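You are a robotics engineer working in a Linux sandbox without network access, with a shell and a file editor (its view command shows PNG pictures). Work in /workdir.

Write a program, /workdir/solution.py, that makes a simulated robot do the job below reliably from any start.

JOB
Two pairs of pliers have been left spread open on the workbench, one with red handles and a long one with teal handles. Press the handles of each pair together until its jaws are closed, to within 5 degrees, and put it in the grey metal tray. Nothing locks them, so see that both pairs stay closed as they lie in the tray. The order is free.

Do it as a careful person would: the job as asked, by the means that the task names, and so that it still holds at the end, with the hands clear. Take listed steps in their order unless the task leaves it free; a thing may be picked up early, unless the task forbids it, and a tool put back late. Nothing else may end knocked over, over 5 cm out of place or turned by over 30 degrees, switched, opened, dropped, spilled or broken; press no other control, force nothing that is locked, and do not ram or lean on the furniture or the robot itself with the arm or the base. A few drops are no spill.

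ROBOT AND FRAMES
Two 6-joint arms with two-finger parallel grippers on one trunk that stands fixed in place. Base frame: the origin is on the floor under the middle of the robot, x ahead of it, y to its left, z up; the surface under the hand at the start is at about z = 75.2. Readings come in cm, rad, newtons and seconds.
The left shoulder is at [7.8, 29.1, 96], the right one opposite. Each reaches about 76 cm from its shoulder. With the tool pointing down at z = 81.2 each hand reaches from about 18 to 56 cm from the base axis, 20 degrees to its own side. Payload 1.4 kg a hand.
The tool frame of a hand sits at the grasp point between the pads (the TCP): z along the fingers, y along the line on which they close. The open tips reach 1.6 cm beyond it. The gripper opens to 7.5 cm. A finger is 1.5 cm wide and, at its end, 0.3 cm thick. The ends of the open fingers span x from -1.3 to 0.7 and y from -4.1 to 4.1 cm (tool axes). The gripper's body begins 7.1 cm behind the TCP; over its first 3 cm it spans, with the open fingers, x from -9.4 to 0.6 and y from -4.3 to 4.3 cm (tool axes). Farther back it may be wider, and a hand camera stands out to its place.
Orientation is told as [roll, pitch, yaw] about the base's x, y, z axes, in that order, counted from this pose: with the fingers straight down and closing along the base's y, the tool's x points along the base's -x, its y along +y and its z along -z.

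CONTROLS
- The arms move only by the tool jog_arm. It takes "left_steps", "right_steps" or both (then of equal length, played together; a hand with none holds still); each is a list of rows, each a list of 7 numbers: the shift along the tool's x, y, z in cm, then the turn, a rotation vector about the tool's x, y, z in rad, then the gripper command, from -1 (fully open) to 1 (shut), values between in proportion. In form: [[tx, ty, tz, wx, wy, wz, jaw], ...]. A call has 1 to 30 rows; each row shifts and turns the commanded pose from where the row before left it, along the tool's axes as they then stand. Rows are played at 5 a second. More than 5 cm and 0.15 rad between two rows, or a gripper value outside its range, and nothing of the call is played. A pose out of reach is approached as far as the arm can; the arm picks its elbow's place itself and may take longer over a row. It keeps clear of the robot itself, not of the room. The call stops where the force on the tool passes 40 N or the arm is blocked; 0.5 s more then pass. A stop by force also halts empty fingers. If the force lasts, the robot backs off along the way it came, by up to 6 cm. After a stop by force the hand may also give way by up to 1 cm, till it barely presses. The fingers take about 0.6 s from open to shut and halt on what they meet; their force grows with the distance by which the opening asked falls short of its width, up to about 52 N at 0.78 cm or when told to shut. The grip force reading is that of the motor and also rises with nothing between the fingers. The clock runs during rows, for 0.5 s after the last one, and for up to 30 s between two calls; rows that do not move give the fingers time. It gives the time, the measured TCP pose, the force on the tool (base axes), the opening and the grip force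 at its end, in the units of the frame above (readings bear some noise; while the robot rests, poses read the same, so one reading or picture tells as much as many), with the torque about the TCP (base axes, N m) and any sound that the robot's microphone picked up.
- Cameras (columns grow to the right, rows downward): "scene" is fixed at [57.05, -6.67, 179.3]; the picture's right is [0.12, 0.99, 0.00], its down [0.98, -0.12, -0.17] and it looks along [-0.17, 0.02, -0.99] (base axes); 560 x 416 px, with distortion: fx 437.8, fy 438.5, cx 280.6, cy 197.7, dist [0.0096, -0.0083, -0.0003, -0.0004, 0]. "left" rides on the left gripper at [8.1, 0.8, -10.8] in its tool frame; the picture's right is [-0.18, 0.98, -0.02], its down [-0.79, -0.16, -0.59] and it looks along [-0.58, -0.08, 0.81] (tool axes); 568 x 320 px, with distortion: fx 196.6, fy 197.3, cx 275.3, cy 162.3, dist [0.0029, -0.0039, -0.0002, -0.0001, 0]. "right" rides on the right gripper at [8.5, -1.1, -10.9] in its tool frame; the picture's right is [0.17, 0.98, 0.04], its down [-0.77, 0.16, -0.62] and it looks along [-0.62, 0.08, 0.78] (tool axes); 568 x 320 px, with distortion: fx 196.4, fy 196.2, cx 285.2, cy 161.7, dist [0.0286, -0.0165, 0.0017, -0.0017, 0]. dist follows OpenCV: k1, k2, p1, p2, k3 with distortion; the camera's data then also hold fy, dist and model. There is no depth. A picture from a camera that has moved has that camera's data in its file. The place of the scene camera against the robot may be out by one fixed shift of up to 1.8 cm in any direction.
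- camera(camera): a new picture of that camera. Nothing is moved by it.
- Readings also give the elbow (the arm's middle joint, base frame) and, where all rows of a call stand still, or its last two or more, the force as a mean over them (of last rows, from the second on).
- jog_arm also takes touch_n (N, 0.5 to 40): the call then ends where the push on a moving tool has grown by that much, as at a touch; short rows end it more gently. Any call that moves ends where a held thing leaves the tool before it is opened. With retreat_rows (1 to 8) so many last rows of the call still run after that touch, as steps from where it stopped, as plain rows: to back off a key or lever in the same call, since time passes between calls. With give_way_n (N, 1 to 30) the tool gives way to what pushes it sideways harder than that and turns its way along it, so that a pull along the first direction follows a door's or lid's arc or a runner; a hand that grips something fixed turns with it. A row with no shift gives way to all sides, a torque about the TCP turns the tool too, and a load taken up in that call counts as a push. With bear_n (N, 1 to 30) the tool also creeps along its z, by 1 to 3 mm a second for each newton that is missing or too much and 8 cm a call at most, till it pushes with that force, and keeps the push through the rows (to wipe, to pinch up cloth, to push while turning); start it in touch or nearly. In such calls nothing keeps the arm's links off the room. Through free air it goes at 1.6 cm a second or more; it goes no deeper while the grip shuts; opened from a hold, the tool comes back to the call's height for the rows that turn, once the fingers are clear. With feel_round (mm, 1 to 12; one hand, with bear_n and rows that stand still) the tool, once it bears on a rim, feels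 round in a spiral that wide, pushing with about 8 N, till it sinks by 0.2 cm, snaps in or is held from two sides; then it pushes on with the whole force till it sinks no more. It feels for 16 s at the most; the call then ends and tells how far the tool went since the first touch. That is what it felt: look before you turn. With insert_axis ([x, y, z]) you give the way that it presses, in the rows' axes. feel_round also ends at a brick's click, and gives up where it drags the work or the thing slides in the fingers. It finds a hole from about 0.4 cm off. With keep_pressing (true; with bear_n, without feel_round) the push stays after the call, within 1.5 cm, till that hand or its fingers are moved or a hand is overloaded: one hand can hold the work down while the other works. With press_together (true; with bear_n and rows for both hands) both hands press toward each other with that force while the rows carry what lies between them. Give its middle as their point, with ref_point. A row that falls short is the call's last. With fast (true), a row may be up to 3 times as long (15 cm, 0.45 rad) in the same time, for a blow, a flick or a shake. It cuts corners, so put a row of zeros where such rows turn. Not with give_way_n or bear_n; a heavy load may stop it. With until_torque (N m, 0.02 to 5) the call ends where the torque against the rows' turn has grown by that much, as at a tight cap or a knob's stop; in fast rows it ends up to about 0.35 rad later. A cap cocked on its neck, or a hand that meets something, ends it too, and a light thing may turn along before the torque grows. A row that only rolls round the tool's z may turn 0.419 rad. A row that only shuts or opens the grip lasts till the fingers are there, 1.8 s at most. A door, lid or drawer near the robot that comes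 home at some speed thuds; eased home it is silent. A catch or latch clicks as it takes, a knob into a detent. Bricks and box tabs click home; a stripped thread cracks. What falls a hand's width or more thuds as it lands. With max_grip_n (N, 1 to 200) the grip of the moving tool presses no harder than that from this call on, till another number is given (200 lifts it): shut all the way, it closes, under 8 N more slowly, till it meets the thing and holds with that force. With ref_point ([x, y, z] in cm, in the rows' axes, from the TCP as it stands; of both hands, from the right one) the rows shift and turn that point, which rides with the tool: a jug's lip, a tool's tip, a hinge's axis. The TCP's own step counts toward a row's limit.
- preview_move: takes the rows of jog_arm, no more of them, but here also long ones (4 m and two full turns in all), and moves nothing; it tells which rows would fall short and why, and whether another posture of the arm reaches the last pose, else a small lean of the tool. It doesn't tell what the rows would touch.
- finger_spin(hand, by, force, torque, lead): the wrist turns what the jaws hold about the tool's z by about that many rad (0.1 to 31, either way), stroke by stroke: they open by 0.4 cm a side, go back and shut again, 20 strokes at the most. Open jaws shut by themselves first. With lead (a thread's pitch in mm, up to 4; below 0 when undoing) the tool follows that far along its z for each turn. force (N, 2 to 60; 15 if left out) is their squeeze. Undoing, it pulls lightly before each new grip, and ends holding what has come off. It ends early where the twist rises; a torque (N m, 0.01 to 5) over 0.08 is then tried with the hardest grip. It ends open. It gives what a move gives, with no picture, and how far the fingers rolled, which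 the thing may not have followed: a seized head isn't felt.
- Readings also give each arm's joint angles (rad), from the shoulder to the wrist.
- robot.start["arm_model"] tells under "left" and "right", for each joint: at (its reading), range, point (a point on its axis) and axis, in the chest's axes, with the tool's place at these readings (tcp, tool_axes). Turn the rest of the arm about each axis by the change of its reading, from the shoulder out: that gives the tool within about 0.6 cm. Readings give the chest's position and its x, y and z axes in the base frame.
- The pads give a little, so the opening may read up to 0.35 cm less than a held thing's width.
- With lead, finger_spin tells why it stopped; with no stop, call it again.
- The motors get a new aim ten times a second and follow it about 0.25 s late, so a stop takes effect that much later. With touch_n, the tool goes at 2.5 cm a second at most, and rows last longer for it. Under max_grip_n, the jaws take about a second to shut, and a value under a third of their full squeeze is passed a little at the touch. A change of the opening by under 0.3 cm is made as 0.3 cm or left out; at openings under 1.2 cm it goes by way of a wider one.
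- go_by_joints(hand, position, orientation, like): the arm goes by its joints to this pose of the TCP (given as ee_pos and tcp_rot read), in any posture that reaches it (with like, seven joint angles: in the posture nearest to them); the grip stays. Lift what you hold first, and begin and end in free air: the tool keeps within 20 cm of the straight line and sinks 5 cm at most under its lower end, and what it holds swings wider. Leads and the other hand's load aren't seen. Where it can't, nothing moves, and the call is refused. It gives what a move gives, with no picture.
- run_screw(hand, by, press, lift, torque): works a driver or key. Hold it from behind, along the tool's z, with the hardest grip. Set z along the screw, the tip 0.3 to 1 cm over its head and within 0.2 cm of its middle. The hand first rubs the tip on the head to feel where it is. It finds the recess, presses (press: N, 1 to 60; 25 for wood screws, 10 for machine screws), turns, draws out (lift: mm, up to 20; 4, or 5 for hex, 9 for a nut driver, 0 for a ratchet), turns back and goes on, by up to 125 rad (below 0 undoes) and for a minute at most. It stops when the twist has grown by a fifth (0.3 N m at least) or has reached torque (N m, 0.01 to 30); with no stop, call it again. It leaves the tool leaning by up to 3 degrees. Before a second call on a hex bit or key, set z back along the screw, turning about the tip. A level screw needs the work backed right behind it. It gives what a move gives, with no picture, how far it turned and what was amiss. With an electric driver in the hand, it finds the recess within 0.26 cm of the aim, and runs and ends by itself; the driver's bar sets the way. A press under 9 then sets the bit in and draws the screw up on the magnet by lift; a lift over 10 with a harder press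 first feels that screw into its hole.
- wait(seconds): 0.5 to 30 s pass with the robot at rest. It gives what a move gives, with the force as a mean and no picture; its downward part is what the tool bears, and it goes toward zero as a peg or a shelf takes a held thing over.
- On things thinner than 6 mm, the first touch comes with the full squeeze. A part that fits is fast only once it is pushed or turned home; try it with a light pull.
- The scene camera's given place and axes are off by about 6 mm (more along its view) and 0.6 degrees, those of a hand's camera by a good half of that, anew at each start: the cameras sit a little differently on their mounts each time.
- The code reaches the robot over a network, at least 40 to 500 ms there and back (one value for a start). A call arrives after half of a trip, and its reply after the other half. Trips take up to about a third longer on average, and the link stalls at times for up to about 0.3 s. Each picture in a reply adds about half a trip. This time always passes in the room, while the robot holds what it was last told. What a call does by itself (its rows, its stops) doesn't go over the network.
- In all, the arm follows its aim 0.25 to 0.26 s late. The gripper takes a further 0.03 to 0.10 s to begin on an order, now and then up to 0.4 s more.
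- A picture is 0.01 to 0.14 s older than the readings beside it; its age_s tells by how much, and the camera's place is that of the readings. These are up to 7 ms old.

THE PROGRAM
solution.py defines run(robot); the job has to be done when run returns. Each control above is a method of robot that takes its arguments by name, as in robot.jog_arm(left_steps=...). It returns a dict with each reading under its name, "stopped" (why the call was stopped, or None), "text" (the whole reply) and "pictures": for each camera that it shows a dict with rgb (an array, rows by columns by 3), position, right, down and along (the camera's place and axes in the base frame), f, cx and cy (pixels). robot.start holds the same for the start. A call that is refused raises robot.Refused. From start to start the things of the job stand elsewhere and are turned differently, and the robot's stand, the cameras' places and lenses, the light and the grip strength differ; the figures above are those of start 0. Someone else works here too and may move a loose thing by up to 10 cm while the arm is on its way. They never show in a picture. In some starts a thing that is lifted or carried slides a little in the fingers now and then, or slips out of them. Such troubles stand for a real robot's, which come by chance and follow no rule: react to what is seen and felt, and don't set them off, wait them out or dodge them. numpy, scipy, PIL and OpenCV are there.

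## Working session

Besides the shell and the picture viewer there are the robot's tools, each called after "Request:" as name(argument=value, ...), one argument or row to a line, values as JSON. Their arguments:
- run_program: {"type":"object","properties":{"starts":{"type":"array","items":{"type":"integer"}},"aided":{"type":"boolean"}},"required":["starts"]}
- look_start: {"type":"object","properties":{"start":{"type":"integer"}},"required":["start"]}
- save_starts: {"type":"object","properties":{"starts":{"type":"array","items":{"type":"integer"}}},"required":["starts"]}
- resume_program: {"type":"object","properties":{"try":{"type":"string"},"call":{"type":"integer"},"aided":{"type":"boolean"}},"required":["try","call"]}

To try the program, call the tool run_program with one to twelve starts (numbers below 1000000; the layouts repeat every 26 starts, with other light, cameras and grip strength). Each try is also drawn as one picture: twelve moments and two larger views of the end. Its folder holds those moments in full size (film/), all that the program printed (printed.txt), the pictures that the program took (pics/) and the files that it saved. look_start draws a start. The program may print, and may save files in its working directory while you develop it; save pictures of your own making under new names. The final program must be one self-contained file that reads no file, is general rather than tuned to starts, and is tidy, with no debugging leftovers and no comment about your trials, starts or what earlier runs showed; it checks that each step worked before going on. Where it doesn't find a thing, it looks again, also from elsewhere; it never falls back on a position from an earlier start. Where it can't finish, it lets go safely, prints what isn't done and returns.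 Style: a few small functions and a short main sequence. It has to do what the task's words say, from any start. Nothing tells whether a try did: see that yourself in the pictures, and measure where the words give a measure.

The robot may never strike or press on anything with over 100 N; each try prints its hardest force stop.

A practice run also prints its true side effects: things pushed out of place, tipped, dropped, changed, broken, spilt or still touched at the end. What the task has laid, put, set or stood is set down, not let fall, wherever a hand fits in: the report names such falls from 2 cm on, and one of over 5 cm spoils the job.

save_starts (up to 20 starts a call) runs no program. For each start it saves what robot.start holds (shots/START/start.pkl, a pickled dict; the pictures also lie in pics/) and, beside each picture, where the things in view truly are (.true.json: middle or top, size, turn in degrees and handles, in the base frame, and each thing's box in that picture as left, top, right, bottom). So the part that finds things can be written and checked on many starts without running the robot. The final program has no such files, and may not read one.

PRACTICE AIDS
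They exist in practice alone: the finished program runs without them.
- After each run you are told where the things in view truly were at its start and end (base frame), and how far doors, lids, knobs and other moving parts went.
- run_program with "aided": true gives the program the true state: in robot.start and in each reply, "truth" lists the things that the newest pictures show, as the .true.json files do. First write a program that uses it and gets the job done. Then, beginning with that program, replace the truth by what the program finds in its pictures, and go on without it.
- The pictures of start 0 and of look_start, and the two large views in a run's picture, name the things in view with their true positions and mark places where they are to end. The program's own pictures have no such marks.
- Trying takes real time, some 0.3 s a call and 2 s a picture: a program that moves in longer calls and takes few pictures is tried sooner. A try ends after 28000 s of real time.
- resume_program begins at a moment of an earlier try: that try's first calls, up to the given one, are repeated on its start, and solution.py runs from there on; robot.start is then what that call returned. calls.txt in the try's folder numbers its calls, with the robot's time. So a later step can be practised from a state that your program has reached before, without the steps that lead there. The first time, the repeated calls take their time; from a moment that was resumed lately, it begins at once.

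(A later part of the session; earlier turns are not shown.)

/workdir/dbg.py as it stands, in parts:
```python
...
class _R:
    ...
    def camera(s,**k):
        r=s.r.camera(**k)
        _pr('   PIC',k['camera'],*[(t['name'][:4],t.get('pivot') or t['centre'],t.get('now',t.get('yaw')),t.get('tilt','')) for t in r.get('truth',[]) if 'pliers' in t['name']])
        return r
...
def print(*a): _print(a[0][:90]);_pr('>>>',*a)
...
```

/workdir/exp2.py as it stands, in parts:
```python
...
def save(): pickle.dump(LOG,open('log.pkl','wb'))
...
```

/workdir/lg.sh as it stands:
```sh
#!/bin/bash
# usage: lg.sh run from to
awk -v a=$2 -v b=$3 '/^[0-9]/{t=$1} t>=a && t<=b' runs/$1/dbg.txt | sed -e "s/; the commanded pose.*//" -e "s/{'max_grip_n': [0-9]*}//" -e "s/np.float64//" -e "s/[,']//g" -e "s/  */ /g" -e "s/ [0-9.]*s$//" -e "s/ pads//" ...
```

```bash
cd /workdir && cat dbg.py; cat sm.sh; grep -l "left the tool" runs/*/printed.txt | wc -l; grep -h "left the tool" runs/*/printed.txt | grep -o "row [0-9]*" | sort | uniq -c | sort -k3 -n
```

```text
# ---- debug wrappers
import time as _t, pickle as _p
np.set_printoptions(precision=2,suppress=True,linewidth=220)
_OUT=[]
def _pr(*a): _OUT.append(' '.join(str(x) for x in a))
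def _w(name,show):
    f=globals()[name]
    def g(*a,**k):
        t=_t.process_time(); r=f(*a,**k); (r is None and 'stroke' in name) or _pr('  ',name,show(a,r),'%.1fs'%(_t.process_time()-t)); return r
    globals()[name]=g
_ps=lambda p: None if p is None else np.r_[p[:2],np.degrees(p[2:])]
_w('find_tray',lambda a,r:(r.xy,round(np.degrees(r.thing.angle),1),r.thing.half,round(float(r.quality),2)))
_w('find_pliers',lambda a,r:(_ps(r.thing),round(float(r.quality),2)))
_w('pose_error',lambda a,r:None if r is None else np.r_[r[:3],np.degrees(r[3:])])
_w('plan',lambda a,r:(a[1],r[0].name,round(r[1]),round(float(r[2].cost),1),r[2].xy,round(np.degrees(r[2].yaw))))
_w('freeing_stroke',lambda a,r:r);_w('righting_stroke',lambda a,r:r);_w('closing_stroke',lambda a,r:r)
STROKES={globals()[f.__name__]:n for f,n in STROKES.items()}
_w('camera_shift',lambda a,r:r);_w('tray_unmoved',lambda a,r:r)
_fit=fit_pliers
def fit_pliers(pic,c,pose,*a,**k):
    r=_fit(pic,c,pose,*a,**k)
    if pic['position'][2]<105:_pr('   fit',c,round(float(r[0]),2),_ps(r[1]))
    return r
_jog=Hand.jog
def _j(s,rows,**k):
    r=_jog(s,rows,**k)
    _pr(s.last['t'],s.name,len(rows),'pads',s.xy,'h %.2f'%s.height,'eul',Rot.from_matrix(s.axes@DOWN).as_euler('ZXY',degrees=True).round(1),'gap',s.gap,s.last[s.name+'_gripper_force'],'F',s.last[s.name+'_contact_force'],k or '',r or '',[l for l in s.last['text'].split('\n') if 'sound' in l or 'reach' in l] or '')
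    return r
Hand.jog=_j
_rd=Hand.read
def _r(s,reply): s.last=reply;_rd(s,reply)
Hand.read=_r
_run=run
class _R:
    def __init__(s,r): s.r=r
    def __getattr__(s,k): return getattr(s.r,k)
    def camera(s,**k):
        r=s.r.camera(**k)
        _pr('   PIC',k['camera'],*[(t['name'][:4],t.get('pivot') or t['centre'],t.get('now',t.get('yaw')),t.get('tilt','')) for t in r.get('truth',[]) if 'pliers' in t['name']])
        return r
_print=print
def print(*a): _print(a[0][:90]);_pr('>>>',*a)
def run(robot):
    try:_run(_R(robot))
    finally: open('dbg.txt','w').write('\n'.join(_OUT)+'\n')
#!/bin/bash
# short story of a debug run
./lg.sh $1 0 9999 | grep "find_pliers\|Stroke\|>>>\| plan" | awk '/find_pliers/{a[n++%2]=$0;next}{if($0!~/Looking|STAGED|SHOVE/)print a[0] a[1]; print}' | sed 's/find_pliers//g; s/[()]//g; s/\.[0-9]*//g; s/Stroke//' | cut -c1-80 | head -${2:-30}
21
      4 row 1
      4 row 2
      6 row 3
      1 row 4
      3 row 5
      9 row 6
      1 row 7
      1 row 8
      1 row 11
      1 row 15
      1 row 25
```

```bash
cd /workdir && cp solution.py final_v5.py && cat > solution.py <<'E'
def run(robot):
    print(robot.start["text"][:900])
    r = robot.camera(camera="right")
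    for t in r.get("truth", []):
        if "combination" in t["name"]:
            print(t)
    robot.camera(camera="scene")
E
```

```text
(no output)
```

Request:
resume_program(
  try="031_start2027",
  call=76,
  aided=true,
)

```text
start 2027: the program ran to its end; ended at 154 s after 2 calls; force stops 0; side effects: pliers red is still touched; pliers red arm is still touched; picture: runs/032_start2027/film.png
truly, at the start (base frame, cm): combination pliers handle middle [42.8, 14.2, 75.0], turned to 32.0 degrees (shut 0.0, open 32.0); combination pliers middle [38.6, 13.4, 75.0], turned 82.0 degrees; copper scrap tray top [66.1, -9.4, 74.5], turned 80.0 degrees; long pliers handle middle [40.1, -12.6, 75.0], turned to 32.0 degrees (shut 0.0, open 32.0); long pliers middle [35.3, -13.8, 75.0], turned 79.0 degrees; steel hammer middle [52.2, 41.5, 75.8], turned 79.0 degrees; long screwdriver middle [44.9, -27.3, 75.3], turned 78.0 degrees; tied copper hank middle [23.3, -39.9, 75.5], turned 63.0 degrees; bent washer middle [57.6, 33.1, 74.5], turned 92.0 degrees; bent washer's raised half middle [57.6, 31.7, 74.5], turned to 0.0 degrees (shut 0.0, open 30.0); bearing housing middle [60.2, 72.8, 77.7], turned 32.0 degrees; copper scrap tray middle [66.1, -9.4, 76.9], turned 80.0 degrees
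truly, at the end (base frame, cm): combination pliers handle middle [35.3, 10.6, 83.5], turned to -0.0 degrees (shut 0.0, open 32.0); combination pliers middle [34.0, 9.4, 83.5], turned 131.0 degrees; copper scrap tray top [66.1, -9.4, 74.5], turned 80.0 degrees; long pliers handle middle [40.1, -12.6, 75.0], turned to 32.0 degrees (shut 0.0, open 32.0); long pliers middle [35.3, -13.8, 75.0], turned 79.0 degrees; tied copper hank middle [61.5, 22.8, 75.5], turned 53.0 degrees; bent washer's raised half middle [57.6, 31.7, 74.5], turned to 0.0 degrees (shut 0.0, open 30.0); bent washer middle [57.6, 33.1, 74.5], turned 92.0 degrees; copper scrap tray middle [66.1, -9.4, 76.9], turned 80.0 degrees; steel hammer middle [52.2, 41.5, 75.8], turned 79.0 degrees
truly, parts that move: combination pliers handle turns from 0 (shut) to 32 (open) degrees: 32 at the start, -0 to 32 on the way, -0 at the end; long pliers handle turns from 0 (shut) to 32 (open) degrees: 32 at the start, 32 to 32 on the way, 32 at the end; bent washer's raised half turns from 0 (shut) to 30 (open) degrees: 0 at the start, 0 to 0 on the way, 0 at the end
t: 153.4
left_ee_pos: [20.85, 50.7, 99.84]
left_tcp_rot: [0.078, 0.007, 0.012]
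left_contact_force: [-0.5, -2.1, -1.5]
left_moment: [0.06, -0.01, 0.06]
left_finger_gap: 7.5
left_gripper_force: 0.0
left_joint angles: [-0.787, -0.003, 0.0, 1.761, 1.335, 1.632, -0.777]
left_elbow: [7.32, 31.3, 122.4]
right_ee_pos: [33.84, 10.01, 84.66]
right_tcp_rot: [-0.044, 0.038, -0.822]
right_contact_force: [0.2, 0.0, -4.8]
right_moment: [0.07, 0.0, -0.02]
right_finger_gap: 3.89
right_gripper_force: 55.5
right_joint angles: [0.859, 0.974, 0.0, 0.93, 1.278, 1.529, 1.679]
right_elbow: [21.61, -11.89, 110.8]
right joints allow a turn about the tool's z of: [0.349, -0.698]
chest position: [-0.01, -0.01, 96.0]
chest axes: [[1.0, 0.0, 0.0], [0.0, 1.0, 0.0], [0.0, 0.0, 1.0]]
{'name': 'combination pliers handle', 'centre': [35.3, 10.6, 83.5], 'moves': 'turns', 'axis': [-0.01, 0.02, 1.0], 'pivot': [31.5, 13.4, 83.3], 'now': -0.0, 'shut_open': [0.0, 32.0]}
{'name': 'combination pliers', 'centre': [34.0, 9.4, 83.5], 'size': [17.8, 4.2, 1.4], 'yaw': 131.0, 'tilt': 1, 'foot_top_z': [82.6, 84.4]}
```

Request:
resume_program(
  try="031_start2027",
  call=77,
  aided=true,
)

```text
start 2027: the program ran to its end; ended at 158 s after 2 calls; force stops 0; side effects: pliers red is still touched; pliers red arm is still touched; picture: runs/033_start2027/film.png
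truly, at the start (base frame, cm): combination pliers handle middle [42.8, 14.2, 75.0], turned to 32.0 degrees (shut 0.0, open 32.0); combination pliers middle [38.6, 13.4, 75.0], turned 82.0 degrees; copper scrap tray top [66.1, -9.4, 74.5], turned 80.0 degrees; long pliers handle middle [40.1, -12.6, 75.0], turned to 32.0 degrees (shut 0.0, open 32.0); long pliers middle [35.3, -13.8, 75.0], turned 79.0 degrees; steel hammer middle [52.2, 41.5, 75.8], turned 79.0 degrees; long screwdriver middle [44.9, -27.3, 75.3], turned 78.0 degrees; tied copper hank middle [23.3, -39.9, 75.5], turned 63.0 degrees; bent washer middle [57.6, 33.1, 74.5], turned 92.0 degrees; bent washer's raised half middle [57.6, 31.7, 74.5], turned to 0.0 degrees (shut 0.0, open 30.0); bearing housing middle [60.2, 72.8, 77.7], turned 32.0 degrees; copper scrap tray middle [66.1, -9.4, 76.9], turned 80.0 degrees
truly, at the end (base frame, cm): combination pliers handle middle [65.7, -13.6, 85.7], turned to -0.0 degrees (shut 0.0, open 32.0); combination pliers middle [64.1, -13.7, 84.9], turned 89.0 degrees; copper scrap tray top [66.1, -9.4, 74.5], turned 80.0 degrees; long pliers handle middle [40.1, -12.6, 75.0], turned to 32.0 degrees (shut 0.0, open 32.0); long pliers middle [35.3, -13.8, 75.0], turned 79.0 degrees; copper scrap tray middle [66.1, -9.4, 76.9], turned 80.0 degrees; long steel drift middle [82.2, -12.9, 74.8], turned 86.0 degrees; scrap scale middle [69.8, -42.0, 75.2], turned -112.0 degrees; long screwdriver middle [44.9, -27.3, 75.3], turned 78.0 degrees; tied copper hank middle [61.5, 22.8, 75.5], turned 53.0 degrees; steel hammer middle [52.2, 41.5, 75.8], turned 79.0 degrees
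truly, parts that move: combination pliers handle turns from 0 (shut) to 32 (open) degrees: 32 at the start, -0 to 32 on the way, -0 at the end; long pliers handle turns from 0 (shut) to 32 (open) degrees: 32 at the start, 32 to 32 on the way, 32 at the end; bent washer's raised half turns from 0 (shut) to 30 (open) degrees: 0 at the start, 0 to 0 on the way, 0 at the end; scrap scale tare button slides from 0 (shut) to 2 (open) mm: -0 at the start, -0 to -0 on the way, -0 at the end
t: 157.4
left_ee_pos: [20.85, 50.7, 99.84]
left_tcp_rot: [0.078, 0.007, 0.012]
left_contact_force: [-0.6, -2.1, -1.5]
left_moment: [0.06, -0.01, 0.06]
left_finger_gap: 7.5
left_gripper_force: 0.0
left_joint angles: [-0.787, -0.003, 0.0, 1.761, 1.335, 1.632, -0.777]
left_elbow: [7.32, 31.3, 122.4]
right_ee_pos: [64.61, -12.96, 85.72]
right_tcp_rot: [0.422, 0.038, -1.552]
right_contact_force: [-13.5, -2.7, -3.1]
right_moment: [0.06, -0.05, 0.0]
right_finger_gap: 3.89
right_gripper_force: 55.7
right_joint angles: [0.227, 1.061, 0.0, 0.806, 0.853, 1.62, 1.777]
right_elbow: [30.41, -24.39, 108.9]
right joints allow a turn about the tool's z of: [0.175, -0.349]
chest position: [-0.01, -0.01, 96.0]
chest axes: [[1.0, 0.0, 0.0], [0.0, 1.0, 0.0], [0.0, 0.0, 1.0]]
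{'name': 'combination pliers handle', 'centre': [65.7, -13.6, 85.7], 'moves': 'turns', 'axis': [-0.44, 0.0, 0.9], 'pivot': [65.0, -9.0, 85.2], 'now': -0.0, 'shut_open': [0.0, 32.0]}
{'name': 'combination pliers', 'centre': [64.1, -13.7, 84.9], 'size': [17.8, 4.2, 1.4], 'yaw': 89.0, 'tilt': 26, 'foot_top_z': [83.2, 86.6]}
```

```bash
cd /workdir && cp final_v5.py solution.py && cmp solution.py main.py && cmp solution.py runs/031_start2037/solution.py && echo same
```

```text
same
```

Request:
run_program(
  starts=[3001,3102,3203,3304,3405,3506,3607,3708,3809,3910,4011,4112],
)

```text
start 3001: the program ran to its end; ended at 475 s after 233 calls; force stops 0; side effects: none; picture: runs/034_start3001/film.png
truly, at the start (base frame, cm): combination pliers handle middle [37.3, 16.7, 76.0], turned to 32.0 degrees (shut 0.0, open 32.0); combination pliers middle [33.3, 15.2, 76.0], turned 93.0 degrees; copper scrap tray top [62.1, -5.5, 75.5], turned 83.0 degrees; long pliers handle middle [35.3, -9.2, 76.0], turned to 32.0 degrees (shut 0.0, open 32.0); long pliers middle [31.0, -11.6, 76.0], turned 94.0 degrees; bent washer's raised half middle [51.6, 27.7, 75.5], turned to 0.0 degrees (shut 0.0, open 30.0); bent washer middle [52.5, 28.7, 75.5], turned 45.0 degrees; tied copper hank middle [59.7, 21.3, 76.3], turned -76.0 degrees; long screwdriver middle [39.6, -32.9, 76.2], turned 97.0 degrees; tied copper hank middle [17.1, -38.7, 76.3], turned 47.0 degrees; steel hammer middle [44.2, 42.4, 76.8], turned 70.0 degrees; copper scrap tray middle [62.1, -5.5, 77.9], turned 83.0 degrees
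truly, at the end (base frame, cm): combination pliers handle middle [64.9, -1.8, 76.3], turned to -0.0 degrees (shut 0.0, open 32.0); combination pliers middle [63.1, -1.7, 76.3], turned 81.0 degrees; copper scrap tray top [62.1, -5.5, 75.5], turned 83.0 degrees; long pliers handle middle [57.7, -8.1, 76.3], turned to 0.1 degrees (shut 0.0, open 32.0); long pliers middle [56.4, -8.6, 76.3], turned 84.0 degrees; tied copper hank middle [17.1, -38.7, 76.3], turned 47.0 degrees; long screwdriver middle [39.6, -32.9, 76.2], turned 97.0 degrees; steel hammer middle [44.2, 42.4, 76.8], turned 70.0 degrees; bent washer's raised half middle [51.6, 27.7, 75.5], turned to 0.0 degrees (shut 0.0, open 30.0); bent washer middle [52.5, 28.7, 75.5], turned 45.0 degrees
truly, parts that move: combination pliers handle turns from 0 (shut) to 32 (open) degrees: 32 at the start, -0 to 32 on the way, -0 at the end; long pliers handle turns from 0 (shut) to 32 (open) degrees: 32 at the start, -0 to 32 on the way, 0.1 at the end; bent washer's raised half turns from 0 (shut) to 30 (open) degrees: 0 at the start, 0 to 0 on the way, 0 at the end; scrap scale tare button slides from 0 (shut) to 2 (open) mm: -0 at the start, -0 to -0 on the way, -0 at the end
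Looking again: stopped in row 12 (right hand): the held thing left the tool; the commanded pose is now the measured one.
Looking again: something is in the way below the pliers.
Looking again: stopped in row 6 (right hand): the held thing left the tool; the commanded pose is now the measured one.
Looking again: stopped in row 6 (right hand): the held thing left the tool; the commanded pose is now the measured one.
Both pairs of pliers lie closed in the tray.

start 3102: the program ran to its end; ended at 223 s after 133 calls; force stops 0; side effects: none; picture: runs/034_start3102/film.png
truly, at the start (base frame, cm): combination pliers handle middle [45.0, 12.0, 76.1], turned to 32.0 degrees (shut 0.0, open 32.0); combination pliers middle [40.8, 11.8, 76.1], turned 75.0 degrees; copper scrap tray top [69.0, -11.5, 75.6], turned 91.0 degrees; long pliers handle middle [41.0, -14.3, 76.1], turned to 32.0 degrees (shut 0.0, open 32.0); long pliers middle [36.2, -15.6, 76.1], turned 79.0 degrees; steel hammer middle [45.4, 36.3, 76.9], turned 48.0 degrees; tied copper hank middle [24.3, -41.2, 76.6], turned 69.0 degrees; long screwdriver middle [48.4, -38.0, 76.3], turned 83.0 degrees; bent washer middle [55.5, 33.7, 75.6], turned 82.0 degrees; bent washer's raised half middle [55.3, 32.3, 75.6], turned to 0.0 degrees (shut 0.0, open 30.0); bearing housing middle [52.3, 68.0, 78.8], turned 109.0 degrees; copper scrap tray middle [69.0, -11.5, 78.1], turned 91.0 degrees; scrap scale tare button middle [60.1, -47.8, 77.3], slid to -0.0 (shut 0.0, open 0.2)
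truly, at the end (base frame, cm): combination pliers handle middle [70.1, -15.8, 76.4], turned to -0.0 degrees (shut 0.0, open 32.0); combination pliers middle [68.3, -15.9, 76.4], turned 89.0 degrees; copper scrap tray top [69.0, -11.5, 75.6], turned 91.0 degrees; long pliers handle middle [64.0, -14.9, 76.4], turned to 0.0 degrees (shut 0.0, open 32.0); long pliers middle [62.8, -15.5, 76.4], turned 89.0 degrees; tied copper hank middle [24.3, -41.2, 76.6], turned 69.0 degrees; long screwdriver middle [48.4, -38.0, 76.3], turned 83.0 degrees; steel hammer middle [45.4, 36.3, 76.9], turned 48.0 degrees; bearing housing middle [52.3, 68.0, 78.8], turned 109.0 degrees
truly, parts that move: combination pliers handle turns from 0 (shut) to 32 (open) degrees: 32 at the start, -0 to 32 on the way, -0 at the end; long pliers handle turns from 0 (shut) to 32 (open) degrees: 32 at the start, -0 to 32 on the way, 0 at the end; bent washer's raised half turns from 0 (shut) to 30 (open) degrees: 0 at the start, 0 to 0 on the way, 0 at the end; scrap scale tare button slides from 0 (shut) to 2 (open) mm: -0 at the start, -0 to -0 on the way, -0 at the end
Both pairs of pliers lie closed in the tray.

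start 3203: the program ran to its end; ended at 278 s after 155 calls; force stops 0; side effects: none; picture: runs/034_start3203/film.png
truly, at the start (base frame, cm): 
truly, at the end (base frame, cm): 
truly, parts that move: combination pliers handle turns from 0 (shut) to 32 (open) degrees: 0 at the start, 0 to 26.9 on the way, 0 at the end; long pliers handle turns from 0 (shut) to 32 (open) degrees: 32 at the start, -0 to 32 on the way, -0 at the end; bent washer's raised half turns from 0 (shut) to 30 (open) degrees: 0 at the start, 0 to 0 on the way, 0 at the end; scrap scale tare button slides from 0 (shut) to 2 (open) mm: -0 at the start, -0 to -0 on the way, -0 at the end
Looking again: stopped in row 6 (right hand): the held thing left the tool; the commanded pose is now the measured one.
Looking again: the red pliers are no longer where they were.
Looking again: stopped in row 6 (right hand): the held thing left the tool; the commanded pose is now the measured one.
Both pairs of pliers lie closed in the tray.

start 3304: the program ran to its end; ended at 213 s after 106 calls; force stops 0; side effects: none; picture: runs/034_start3304/film.png
truly, at the start (base frame, cm): combination pliers handle middle [36.3, 9.2, 74.8], turned to 32.0 degrees (shut 0.0, open 32.0); combination pliers middle [32.3, 7.7, 74.8], turned 92.0 degrees; copper scrap tray top [64.3, -9.3, 74.3], turned 97.0 degrees; long pliers handle middle [38.0, -15.5, 74.8], turned to 32.0 degrees (shut 0.0, open 32.0); long pliers middle [34.3, -18.9, 74.8], turned 107.0 degrees; steel hammer middle [38.0, 29.0, 75.4], turned 98.0 degrees; bearing housing middle [41.1, 67.8, 77.9], turned 134.0 degrees; bent washer middle [47.2, 25.3, 74.3], turned 89.0 degrees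; bent washer's raised half middle [47.1, 23.9, 74.3], turned to 0.0 degrees (shut 0.0, open 30.0); tied copper hank middle [24.2, -43.8, 75.1], turned 124.0 degrees; small stator middle [62.5, 54.4, 81.9], turned 111.0 degrees; long screwdriver middle [49.6, -33.8, 75.1], turned 94.0 degrees; copper scrap tray middle [64.3, -9.3, 76.8], turned 97.0 degrees; tied copper hank middle [55.8, 20.1, 75.1], turned 89.0 degrees; torn cardboard middle [62.9, 54.1, 74.3], turned 111.0 degrees
truly, at the end (base frame, cm): combination pliers handle middle [67.3, -11.3, 75.1], turned to -0.0 degrees (shut 0.0, open 32.0); combination pliers middle [65.6, -11.9, 75.1], turned 107.0 degrees; copper scrap tray top [64.3, -9.3, 74.3], turned 97.0 degrees; long pliers handle middle [59.8, -13.2, 75.1], turned to -0.0 degrees (shut 0.0, open 32.0); long pliers middle [58.8, -14.2, 75.1], turned 107.0 degrees; tied copper hank middle [24.2, -43.8, 75.1], turned 124.0 degrees; steel hammer middle [38.0, 29.0, 75.4], turned 98.0 degrees; bearing housing middle [41.1, 67.8, 77.9], turned 134.0 degrees; long screwdriver middle [49.6, -33.8, 75.1], turned 94.0 degrees; bent washer middle [47.2, 25.3, 74.3], turned 89.0 degrees; small stator middle [62.5, 54.4, 81.9], turned 111.0 degrees
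truly, parts that move: combination pliers handle turns from 0 (shut) to 32 (open) degrees: 32 at the start, -0 to 32 on the way, -0 at the end; long pliers handle turns from 0 (shut) to 32 (open) degrees: 32 at the start, -0 to 32 on the way, -0 at the end; bent washer's raised half turns from 0 (shut) to 30 (open) degrees: 0 at the start, 0 to 0 on the way, 0 at the end; scrap scale tare button slides from 0 (shut) to 2 (open) mm: -0 at the start, -0 to -0 on the way, -0 at the end
Looking again: the red pliers are no longer where they were.
Both pairs of pliers lie closed in the tray.

start 3405: the program ran to its end; ended at 233 s after 123 calls; force stops 0; side effects: none; picture: runs/034_start3405/film.png
truly, at the start (base frame, cm): combination pliers handle middle [42.8, 14.2, 75.0], turned to 32.0 degrees (shut 0.0, open 32.0); combination pliers middle [38.6, 13.4, 75.0], turned 82.0 degrees; copper scrap tray top [66.1, -9.4, 74.5], turned 80.0 degrees; long pliers handle middle [40.1, -12.6, 75.0], turned to 32.0 degrees (shut 0.0, open 32.0); long pliers middle [35.3, -13.8, 75.0], turned 79.0 degrees; long screwdriver middle [44.9, -27.3, 75.3], turned 78.0 degrees; tied copper hank middle [23.3, -39.9, 75.5], turned 63.0 degrees; tied copper hank middle [61.5, 22.8, 75.5], turned 53.0 degrees; copper scrap tray middle [66.1, -9.4, 76.9], turned 80.0 degrees; bent washer's raised half middle [57.6, 31.7, 74.5], turned to 0.0 degrees (shut 0.0, open 30.0); bent washer middle [57.6, 33.1, 74.5], turned 92.0 degrees
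truly, at the end (base frame, cm): combination pliers handle middle [68.2, -13.6, 75.3], turned to -0.0 degrees (shut 0.0, open 32.0); combination pliers middle [66.5, -13.7, 75.3], turned 89.0 degrees; copper scrap tray top [66.1, -9.4, 74.5], turned 80.0 degrees; long pliers handle middle [61.7, -11.9, 75.3], turned to 0.0 degrees (shut 0.0, open 32.0); long pliers middle [60.5, -12.6, 75.3], turned 90.0 degrees; tied copper hank middle [23.3, -39.9, 75.5], turned 63.0 degrees; long screwdriver middle [44.9, -27.3, 75.3], turned 78.0 degrees; steel hammer middle [52.2, 41.5, 75.8], turned 79.0 degrees
truly, parts that move: combination pliers handle turns from 0 (shut) to 32 (open) degrees: 32 at the start, -0 to 32 on the way, -0 at the end; long pliers handle turns from 0 (shut) to 32 (open) degrees: 32 at the start, -0 to 32 on the way, 0 at the end; bent washer's raised half turns from 0 (shut) to 30 (open) degrees: 0 at the start, 0 to 0 on the way, 0 at the end; scrap scale tare button slides from 0 (shut) to 2 (open) mm: -0 at the start, -0 to -0 on the way, -0 at the end
Both pairs of pliers lie closed in the tray.

start 3506: the program ran to its end; ended at 236 s after 131 calls; force stops 0; side effects: none; picture: runs/034_start3506/film.png
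truly, at the start (base frame, cm): combination pliers handle middle [40.5, 16.5, 75.4], turned to 32.0 degrees (shut 0.0, open 32.0); combination pliers middle [36.5, 15.0, 75.4], turned 92.0 degrees; copper scrap tray top [67.4, -8.0, 74.9], turned 89.0 degrees; long pliers handle middle [39.9, -9.9, 75.4], turned to 32.0 degrees (shut 0.0, open 32.0); long pliers middle [35.6, -12.4, 75.4], turned 95.0 degrees; tied copper hank middle [61.0, 17.8, 75.9], turned 60.0 degrees; bent washer's raised half middle [55.0, 30.0, 74.9], turned to 0.0 degrees (shut 0.0, open 30.0); tied copper hank middle [31.0, -35.4, 75.9], turned 39.0 degrees; bent washer middle [55.2, 31.3, 74.9], turned 84.0 degrees; steel hammer middle [44.6, 36.4, 76.1], turned 103.0 degrees; long screwdriver middle [44.2, -28.0, 75.7], turned 100.0 degrees
truly, at the end (base frame, cm): combination pliers handle middle [70.1, -12.4, 75.7], turned to 0.0 degrees (shut 0.0, open 32.0); combination pliers middle [68.3, -12.4, 75.7], turned 87.0 degrees; copper scrap tray top [67.4, -8.0, 74.9], turned 89.0 degrees; long pliers handle middle [63.2, -9.4, 75.7], turned to -0.0 degrees (shut 0.0, open 32.0); long pliers middle [62.0, -10.1, 75.7], turned 90.0 degrees; tied copper hank middle [31.0, -35.4, 75.9], turned 39.0 degrees; steel hammer middle [44.6, 36.4, 76.1], turned 103.0 degrees; long screwdriver middle [44.2, -28.0, 75.7], turned 100.0 degrees
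truly, parts that move: combination pliers handle turns from 0 (shut) to 32 (open) degrees: 32 at the start, -0 to 32 on the way, 0 at the end; long pliers handle turns from 0 (shut) to 32 (open) degrees: 32 at the start, -0 to 32 on the way, -0 at the end; bent washer's raised half turns from 0 (shut) to 30 (open) degrees: 0 at the start, 0 to 0 on the way, 0 at the end; scrap scale tare button slides from 0 (shut) to 2 (open) mm: -0 at the start, -0 to -0 on the way, -0 at the end
Both pairs of pliers lie closed in the tray.

start 3607: the program ran to its end; ended at 176 s after 103 calls; force stops 0; side effects: none; picture: runs/034_start3607/film.png
truly, at the start (base frame, cm): combination pliers handle middle [38.1, 10.3, 75.8], turned to 32.0 degrees (shut 0.0, open 32.0); combination pliers middle [34.7, 7.7, 75.8], turned 110.0 degrees; copper scrap tray top [69.7, -12.1, 75.3], turned 93.0 degrees; long pliers handle middle [41.7, -18.0, 75.8], turned to 32.0 degrees (shut 0.0, open 32.0); long pliers middle [37.4, -20.5, 75.8], turned 96.0 degrees; steel hammer middle [40.4, 28.0, 76.5], turned 85.0 degrees; tied copper hank middle [35.9, -50.3, 76.2], turned 53.0 degrees; bent washer middle [49.8, 27.6, 75.3], turned 96.0 degrees; bent washer's raised half middle [49.9, 26.2, 75.3], turned to 0.0 degrees (shut 0.0, open 30.0); bearing housing middle [50.3, 65.1, 78.7], turned 146.0 degrees; long screwdriver middle [50.4, -40.1, 76.1], turned 115.0 degrees; copper scrap tray middle [69.7, -12.1, 77.8], turned 93.0 degrees
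truly, at the end (base frame, cm): combination pliers handle middle [72.0, -19.1, 76.1], turned to 0.0 degrees (shut 0.0, open 32.0); combination pliers middle [70.2, -19.3, 76.1], turned 93.0 degrees; copper scrap tray top [69.7, -12.1, 75.3], turned 93.0 degrees; long pliers handle middle [66.4, -14.4, 76.1], turned to -0.0 degrees (shut 0.0, open 32.0); long pliers middle [65.2, -15.2, 76.1], turned 93.0 degrees; tied copper hank middle [35.9, -50.3, 76.2], turned 53.0 degrees; steel hammer middle [40.4, 28.0, 76.5], turned 85.0 degrees; bearing housing middle [50.3, 65.1, 78.7], turned 146.0 degrees; long screwdriver middle [50.4, -40.1, 76.1], turned 115.0 degrees; bent washer middle [49.8, 27.6, 75.3], turned 96.0 degrees; bent washer's raised half middle [49.9, 26.2, 75.3], turned to 0.0 degrees (shut 0.0, open 30.0)
truly, parts that move: combination pliers handle turns from 0 (shut) to 32 (open) degrees: 32 at the start, -0 to 32 on the way, 0 at the end; long pliers handle turns from 0 (shut) to 32 (open) degrees: 32 at the start, -0 to 32 on the way, -0 at the end; bent washer's raised half turns from 0 (shut) to 30 (open) degrees: 0 at the start, 0 to 0 on the way, 0 at the end; scrap scale tare button slides from 0 (shut) to 2 (open) mm: -0 at the start, -0 to -0 on the way, -0 at the end
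Both pairs of pliers lie closed in the tray.

start 3708: the program ran to its end; ended at 186 s after 102 calls; force stops 0; side effects: none; picture: runs/034_start3708/film.png
truly, at the start (base frame, cm): combination pliers handle middle [35.6, 11.2, 75.4], turned to 32.0 degrees (shut 0.0, open 32.0); combination pliers middle [31.8, 9.2, 75.4], turned 99.0 degrees; copper scrap tray top [63.5, -12.0, 74.9], turned 88.0 degrees; long pliers handle middle [35.5, -16.5, 75.4], turned to 32.0 degrees (shut 0.0, open 32.0); long pliers middle [30.7, -17.9, 75.4], turned 82.0 degrees; bent washer's raised half middle [53.4, 23.6, 74.9], turned to 0.0 degrees (shut 0.0, open 30.0); bent washer middle [54.3, 24.7, 74.9], turned 50.0 degrees; tied copper hank middle [62.1, 18.1, 75.8], turned 76.0 degrees; tied copper hank middle [18.1, -42.5, 75.8], turned 94.0 degrees; steel hammer middle [48.1, 31.7, 76.2], turned 47.0 degrees; long screwdriver middle [39.4, -38.8, 75.7], turned 109.0 degrees; copper scrap tray middle [63.5, -12.0, 77.2], turned 88.0 degrees
truly, at the end (base frame, cm): combination pliers handle middle [62.4, -4.0, 75.6], turned to -0.0 degrees (shut 0.0, open 32.0); combination pliers middle [61.3, -5.5, 75.6], turned 139.0 degrees; copper scrap tray top [63.5, -12.0, 74.9], turned 88.0 degrees; long pliers handle middle [58.5, -15.7, 75.6], turned to -0.0 degrees (shut 0.0, open 32.0); long pliers middle [57.6, -16.7, 75.6], turned 109.0 degrees; tied copper hank middle [18.1, -42.5, 75.8], turned 94.0 degrees; long screwdriver middle [39.4, -38.8, 75.7], turned 109.0 degrees; steel hammer middle [48.1, 31.7, 76.2], turned 47.0 degrees; scrap scale tare button middle [56.4, -56.4, 76.6], slid to -0.0 (shut 0.0, open 0.2); bearing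 housing middle [49.7, 69.9, 78.2], turned 29.0 degrees
truly, parts that move: combination pliers handle turns from 0 (shut) to 32 (open) degrees: 32 at the start, -0 to 32 on the way, -0 at the end; long pliers handle turns from 0 (shut) to 32 (open) degrees: 32 at the start, -0 to 32 on the way, -0 at the end; bent washer's raised half turns from 0 (shut) to 30 (open) degrees: 0 at the start, 0 to 0 on the way, 0 at the end; scrap scale tare button slides from 0 (shut) to 2 (open) mm: -0 at the start, -0 to -0 on the way, -0 at the end
Looking again: the red pliers are no longer where they were.
Both pairs of pliers lie closed in the tray.

start 3809: the program ran to its end; ended at 153 s after 80 calls; force stops 0; side effects: none; picture: runs/034_start3809/film.png
truly, at the start (base frame, cm): 
truly, at the end (base frame, cm): 
truly, parts that move: combination pliers handle turns from 0 (shut) to 32 (open) degrees: 32 at the start, -0 to 32 on the way, 0 at the end; long pliers handle turns from 0 (shut) to 32 (open) degrees: 32 at the start, -0 to 32 on the way, 0.1 at the end; bent washer's raised half turns from 0 (shut) to 30 (open) degrees: 0 at the start, 0 to 0 on the way, 0 at the end; scrap scale tare button slides from 0 (shut) to 2 (open) mm: -0 at the start, -0 to -0 on the way, -0 at the end
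Looking again: the red pliers are no longer where they were.
Both pairs of pliers lie closed in the tray.

start 3910: the program ran to its end; ended at 236 s after 148 calls; force stops 0; side effects: none; picture: runs/034_start3910/film.png
truly, at the start (base frame, cm): combination pliers handle middle [47.9, 6.4, 75.2], turned to 32.0 degrees (shut 0.0, open 32.0); combination pliers middle [43.7, 5.7, 75.2], turned 81.0 degrees; copper scrap tray top [70.3, -19.9, 74.7], turned 85.0 degrees; long pliers handle middle [42.9, -19.2, 75.2], turned to 32.0 degrees (shut 0.0, open 32.0); long pliers middle [38.7, -21.9, 75.2], turned 98.0 degrees; tied copper hank middle [34.0, -49.2, 75.5], turned 97.0 degrees; steel hammer middle [54.4, 31.5, 75.9], turned 29.0 degrees; bearing housing middle [60.2, 59.0, 78.3], turned 51.0 degrees; long screwdriver middle [48.5, -43.8, 75.5], turned 90.0 degrees; copper scrap tray middle [70.3, -19.9, 77.3], turned 85.0 degrees
truly, at the end (base frame, cm): combination pliers handle middle [73.6, -24.8, 75.5], turned to 0.0 degrees (shut 0.0, open 32.0); combination pliers middle [71.8, -24.7, 75.5], turned 84.0 degrees; copper scrap tray top [70.3, -19.9, 74.7], turned 85.0 degrees; long pliers handle middle [67.0, -20.5, 75.5], turned to -0.0 degrees (shut 0.0, open 32.0); long pliers middle [65.7, -21.1, 75.5], turned 85.0 degrees; tied copper hank middle [34.0, -49.2, 75.5], turned 97.0 degrees; long screwdriver middle [48.5, -43.8, 75.5], turned 90.0 degrees
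truly, parts that move: combination pliers handle turns from 0 (shut) to 32 (open) degrees: 32 at the start, -0 to 32 on the way, 0 at the end; long pliers handle turns from 0 (shut) to 32 (open) degrees: 32 at the start, -0 to 32 on the way, -0 at the end; bent washer's raised half turns from 0 (shut) to 30 (open) degrees: 0 at the start, 0 to 0 on the way, 0 at the end; scrap scale tare button slides from 0 (shut) to 2 (open) mm: -0 at the start, -0 to -0 on the way, -0 at the end
Looking again: stopped in row 4 (left hand): the held thing left the tool; the commanded pose is now the measured one.
Both pairs of pliers lie closed in the tray.

start 4011: the program ran to its end; ended at 167 s after 89 calls; force stops 0; side effects: none; picture: runs/034_start4011/film.png
truly, at the start (base frame, cm): combination pliers handle middle [41.9, 15.5, 74.8], turned to 32.0 degrees (shut 0.0, open 32.0); combination pliers middle [37.6, 15.5, 74.8], turned 71.0 degrees; copper scrap tray top [65.3, -5.0, 74.3], turned 96.0 degrees; long pliers handle middle [38.4, -10.8, 74.8], turned to 32.0 degrees (shut 0.0, open 32.0); long pliers middle [33.9, -12.8, 74.8], turned 89.0 degrees; long screwdriver middle [48.4, -29.9, 75.0], turned 87.0 degrees; tied copper hank middle [24.0, -38.1, 75.2], turned 59.0 degrees; copper scrap tray middle [65.3, -5.0, 76.9], turned 96.0 degrees; scrap scale tare button middle [54.7, -41.7, 76.0], slid to -0.0 (shut 0.0, open 0.2); scrap scale middle [63.8, -37.1, 75.0], turned -95.0 degrees; bent washer middle [57.7, 34.6, 74.3], turned 125.0 degrees; steel hammer middle [54.1, 42.7, 75.5], turned 34.0 degrees; bent washer's raised half middle [58.5, 33.5, 74.3], turned to 0.0 degrees (shut 0.0, open 30.0)
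truly, at the end (base frame, cm): combination pliers handle middle [67.0, -0.7, 75.1], turned to -0.0 degrees (shut 0.0, open 32.0); combination pliers middle [65.2, -0.7, 75.1], turned 89.0 degrees; copper scrap tray top [65.3, -5.0, 74.3], turned 96.0 degrees; long pliers handle middle [59.7, -8.0, 75.1], turned to -0.0 degrees (shut 0.0, open 32.0); long pliers middle [58.5, -8.8, 75.1], turned 96.0 degrees; tied copper hank middle [24.0, -38.1, 75.2], turned 59.0 degrees; long screwdriver middle [48.4, -29.9, 75.0], turned 87.0 degrees; scrap scale tare button middle [54.7, -41.7, 76.0], slid to -0.0 (shut 0.0, open 0.2)
truly, parts that move: combination pliers handle turns from 0 (shut) to 32 (open) degrees: 32 at the start, -0 to 32 on the way, -0 at the end; long pliers handle turns from 0 (shut) to 32 (open) degrees: 32 at the start, -0 to 32 on the way, -0 at the end; scrap scale tare button slides from 0 (shut) to 2 (open) mm: -0 at the start, -0 to -0 on the way, -0 at the end; bent washer's raised half turns from 0 (shut) to 30 (open) degrees: 0 at the start, 0 to 0 on the way, 0 at the end
Looking again: the red pliers are no longer where they were.
Both pairs of pliers lie closed in the tray.

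start 4112: the program ran to its end; ended at 256 s after 132 calls; force stops 0; side effects: none; picture: runs/034_start4112/film.png
truly, at the start (base frame, cm): combination pliers handle middle [41.0, 11.0, 75.7], turned to 32.0 degrees (shut 0.0, open 32.0); combination pliers middle [37.6, 8.4, 75.7], turned 109.0 degrees; copper scrap tray top [65.3, -9.6, 75.2], turned 91.0 degrees; long pliers handle middle [40.1, -15.9, 75.7], turned to 32.0 degrees (shut 0.0, open 32.0); long pliers middle [35.9, -18.6, 75.7], turned 98.0 degrees; tied copper hank middle [32.0, -42.3, 76.1], turned 81.0 degrees; steel hammer middle [50.2, 38.4, 76.4], turned 49.0 degrees; bent washer middle [55.1, 31.8, 75.2], turned 96.0 degrees; copper scrap tray middle [65.3, -9.6, 77.7], turned 91.0 degrees; bent washer's raised half middle [55.3, 30.4, 75.2], turned to 0.0 degrees (shut 0.0, open 30.0); bearing housing middle [53.4, 70.0, 78.5], turned 67.0 degrees
truly, at the end (base frame, cm): combination pliers handle middle [65.6, -12.1, 76.0], turned to -0.0 degrees (shut 0.0, open 32.0); combination pliers middle [63.8, -12.3, 76.0], turned 91.0 degrees; copper scrap tray top [65.3, -9.6, 75.2], turned 91.0 degrees; long pliers handle middle [58.2, -12.2, 76.0], turned to -0.0 degrees (shut 0.0, open 32.0); long pliers middle [57.0, -12.9, 76.0], turned 92.0 degrees; tied copper hank middle [32.0, -42.3, 76.1], turned 81.0 degrees; long screwdriver middle [50.0, -39.8, 76.0], turned 95.0 degrees; steel hammer middle [50.2, 38.4, 76.4], turned 49.0 degrees; bearing housing middle [53.4, 70.0, 78.5], turned 67.0 degrees
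truly, parts that move: combination pliers handle turns from 0 (shut) to 32 (open) degrees: 32 at the start, 0 to 32 on the way, -0 at the end; long pliers handle turns from 0 (shut) to 32 (open) degrees: 32 at the start, -0 to 32 on the way, -0 at the end; bent washer's raised half turns from 0 (shut) to 30 (open) degrees: 0 at the start, 0 to 0 on the way, 0 at the end
Looking again: the red pliers are no longer where they were.
Both pairs of pliers lie closed in the tray.
```

```bash
cd /workdir && python - <<'E'
from PIL import Image
S=[3001, 3102, 3203, 3304, 3405, 3506, 3607, 3708, 3809, 3910, 4011, 4112]
from PIL import ImageDraw
W=Image.new('RGB',(3*540,400))
for i,s in enumerate([3203,3809,3001]):
    im=Image.open(f'runs/034_start{s}/film.png').crop((50,600,590,1000))
    ImageDraw.Draw(im).text((5,5),str(s),fill='white')
    W.paste(im,(i*540,0))
W.save('ends34.png')
E
cmp solution.py runs/034_start4112/solution.py && echo same; grep -n "open(\|truth\|pickle" solution.py
```

```text
same
```

View /workdir/ends34.png

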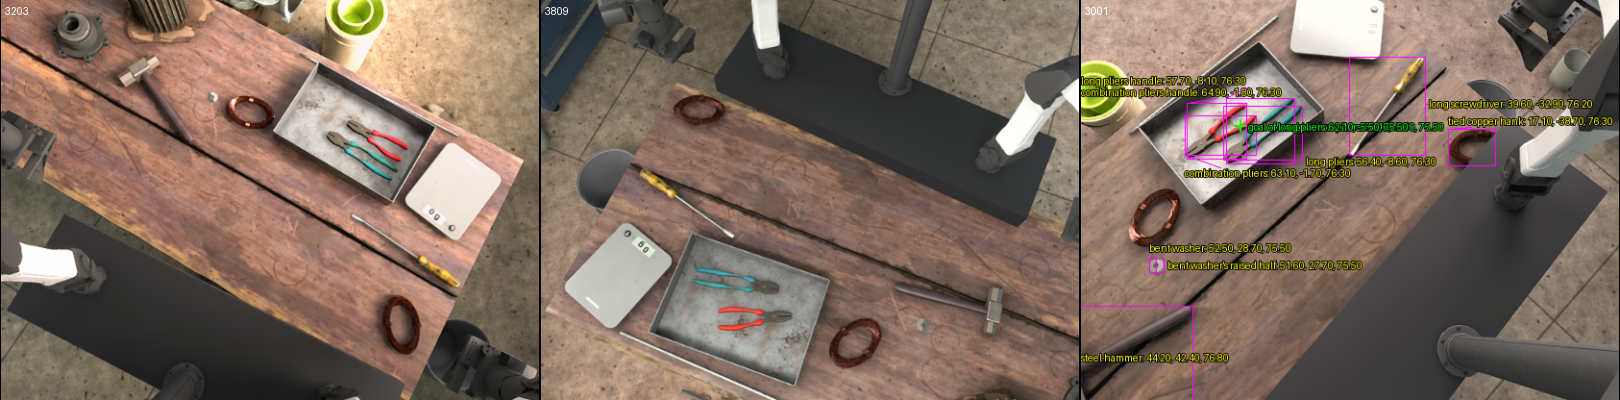

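View /workdir/runs/034_start3001/film.png

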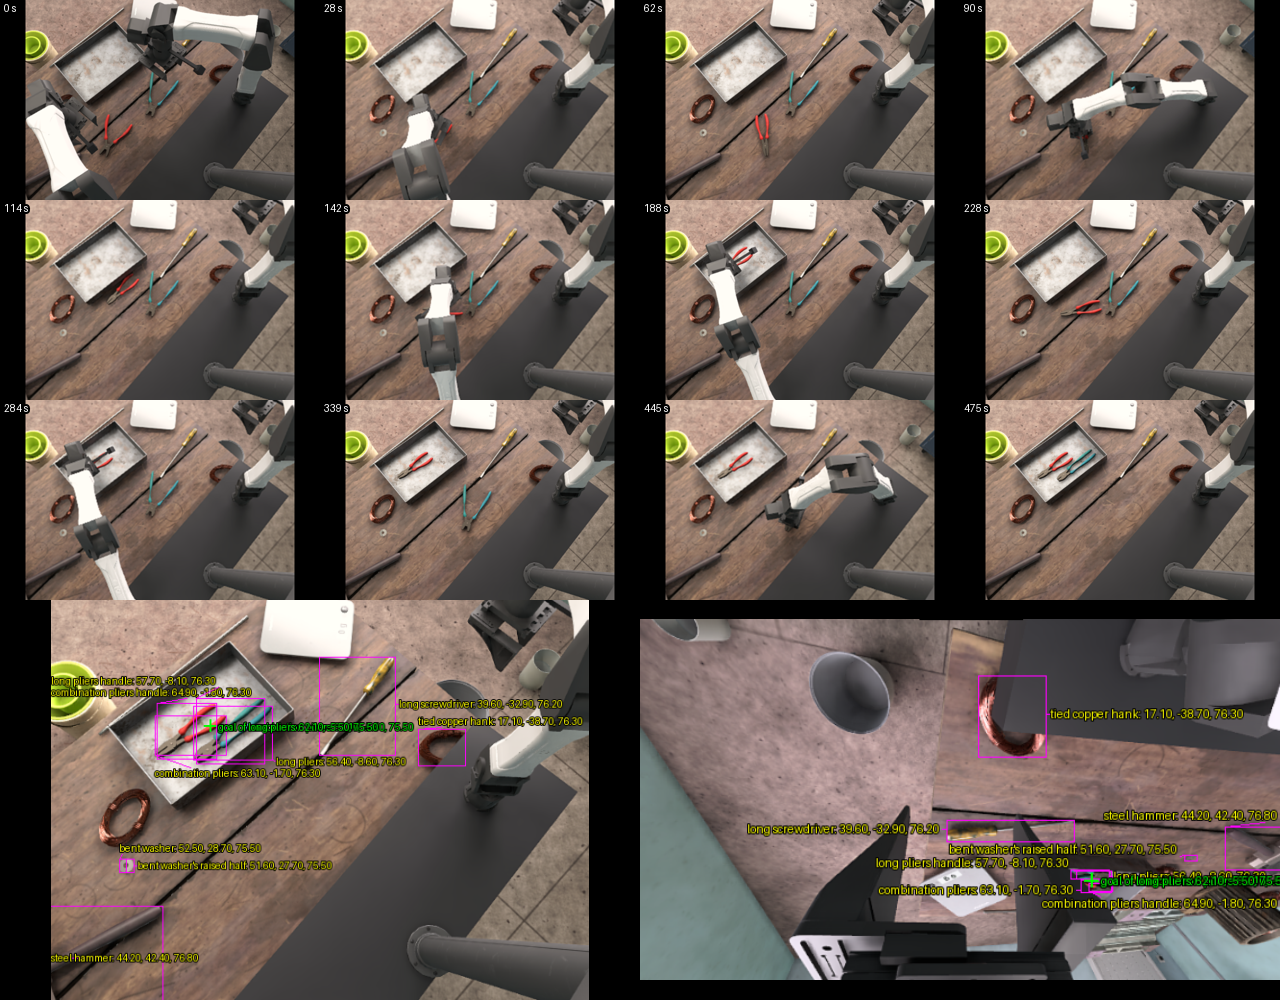

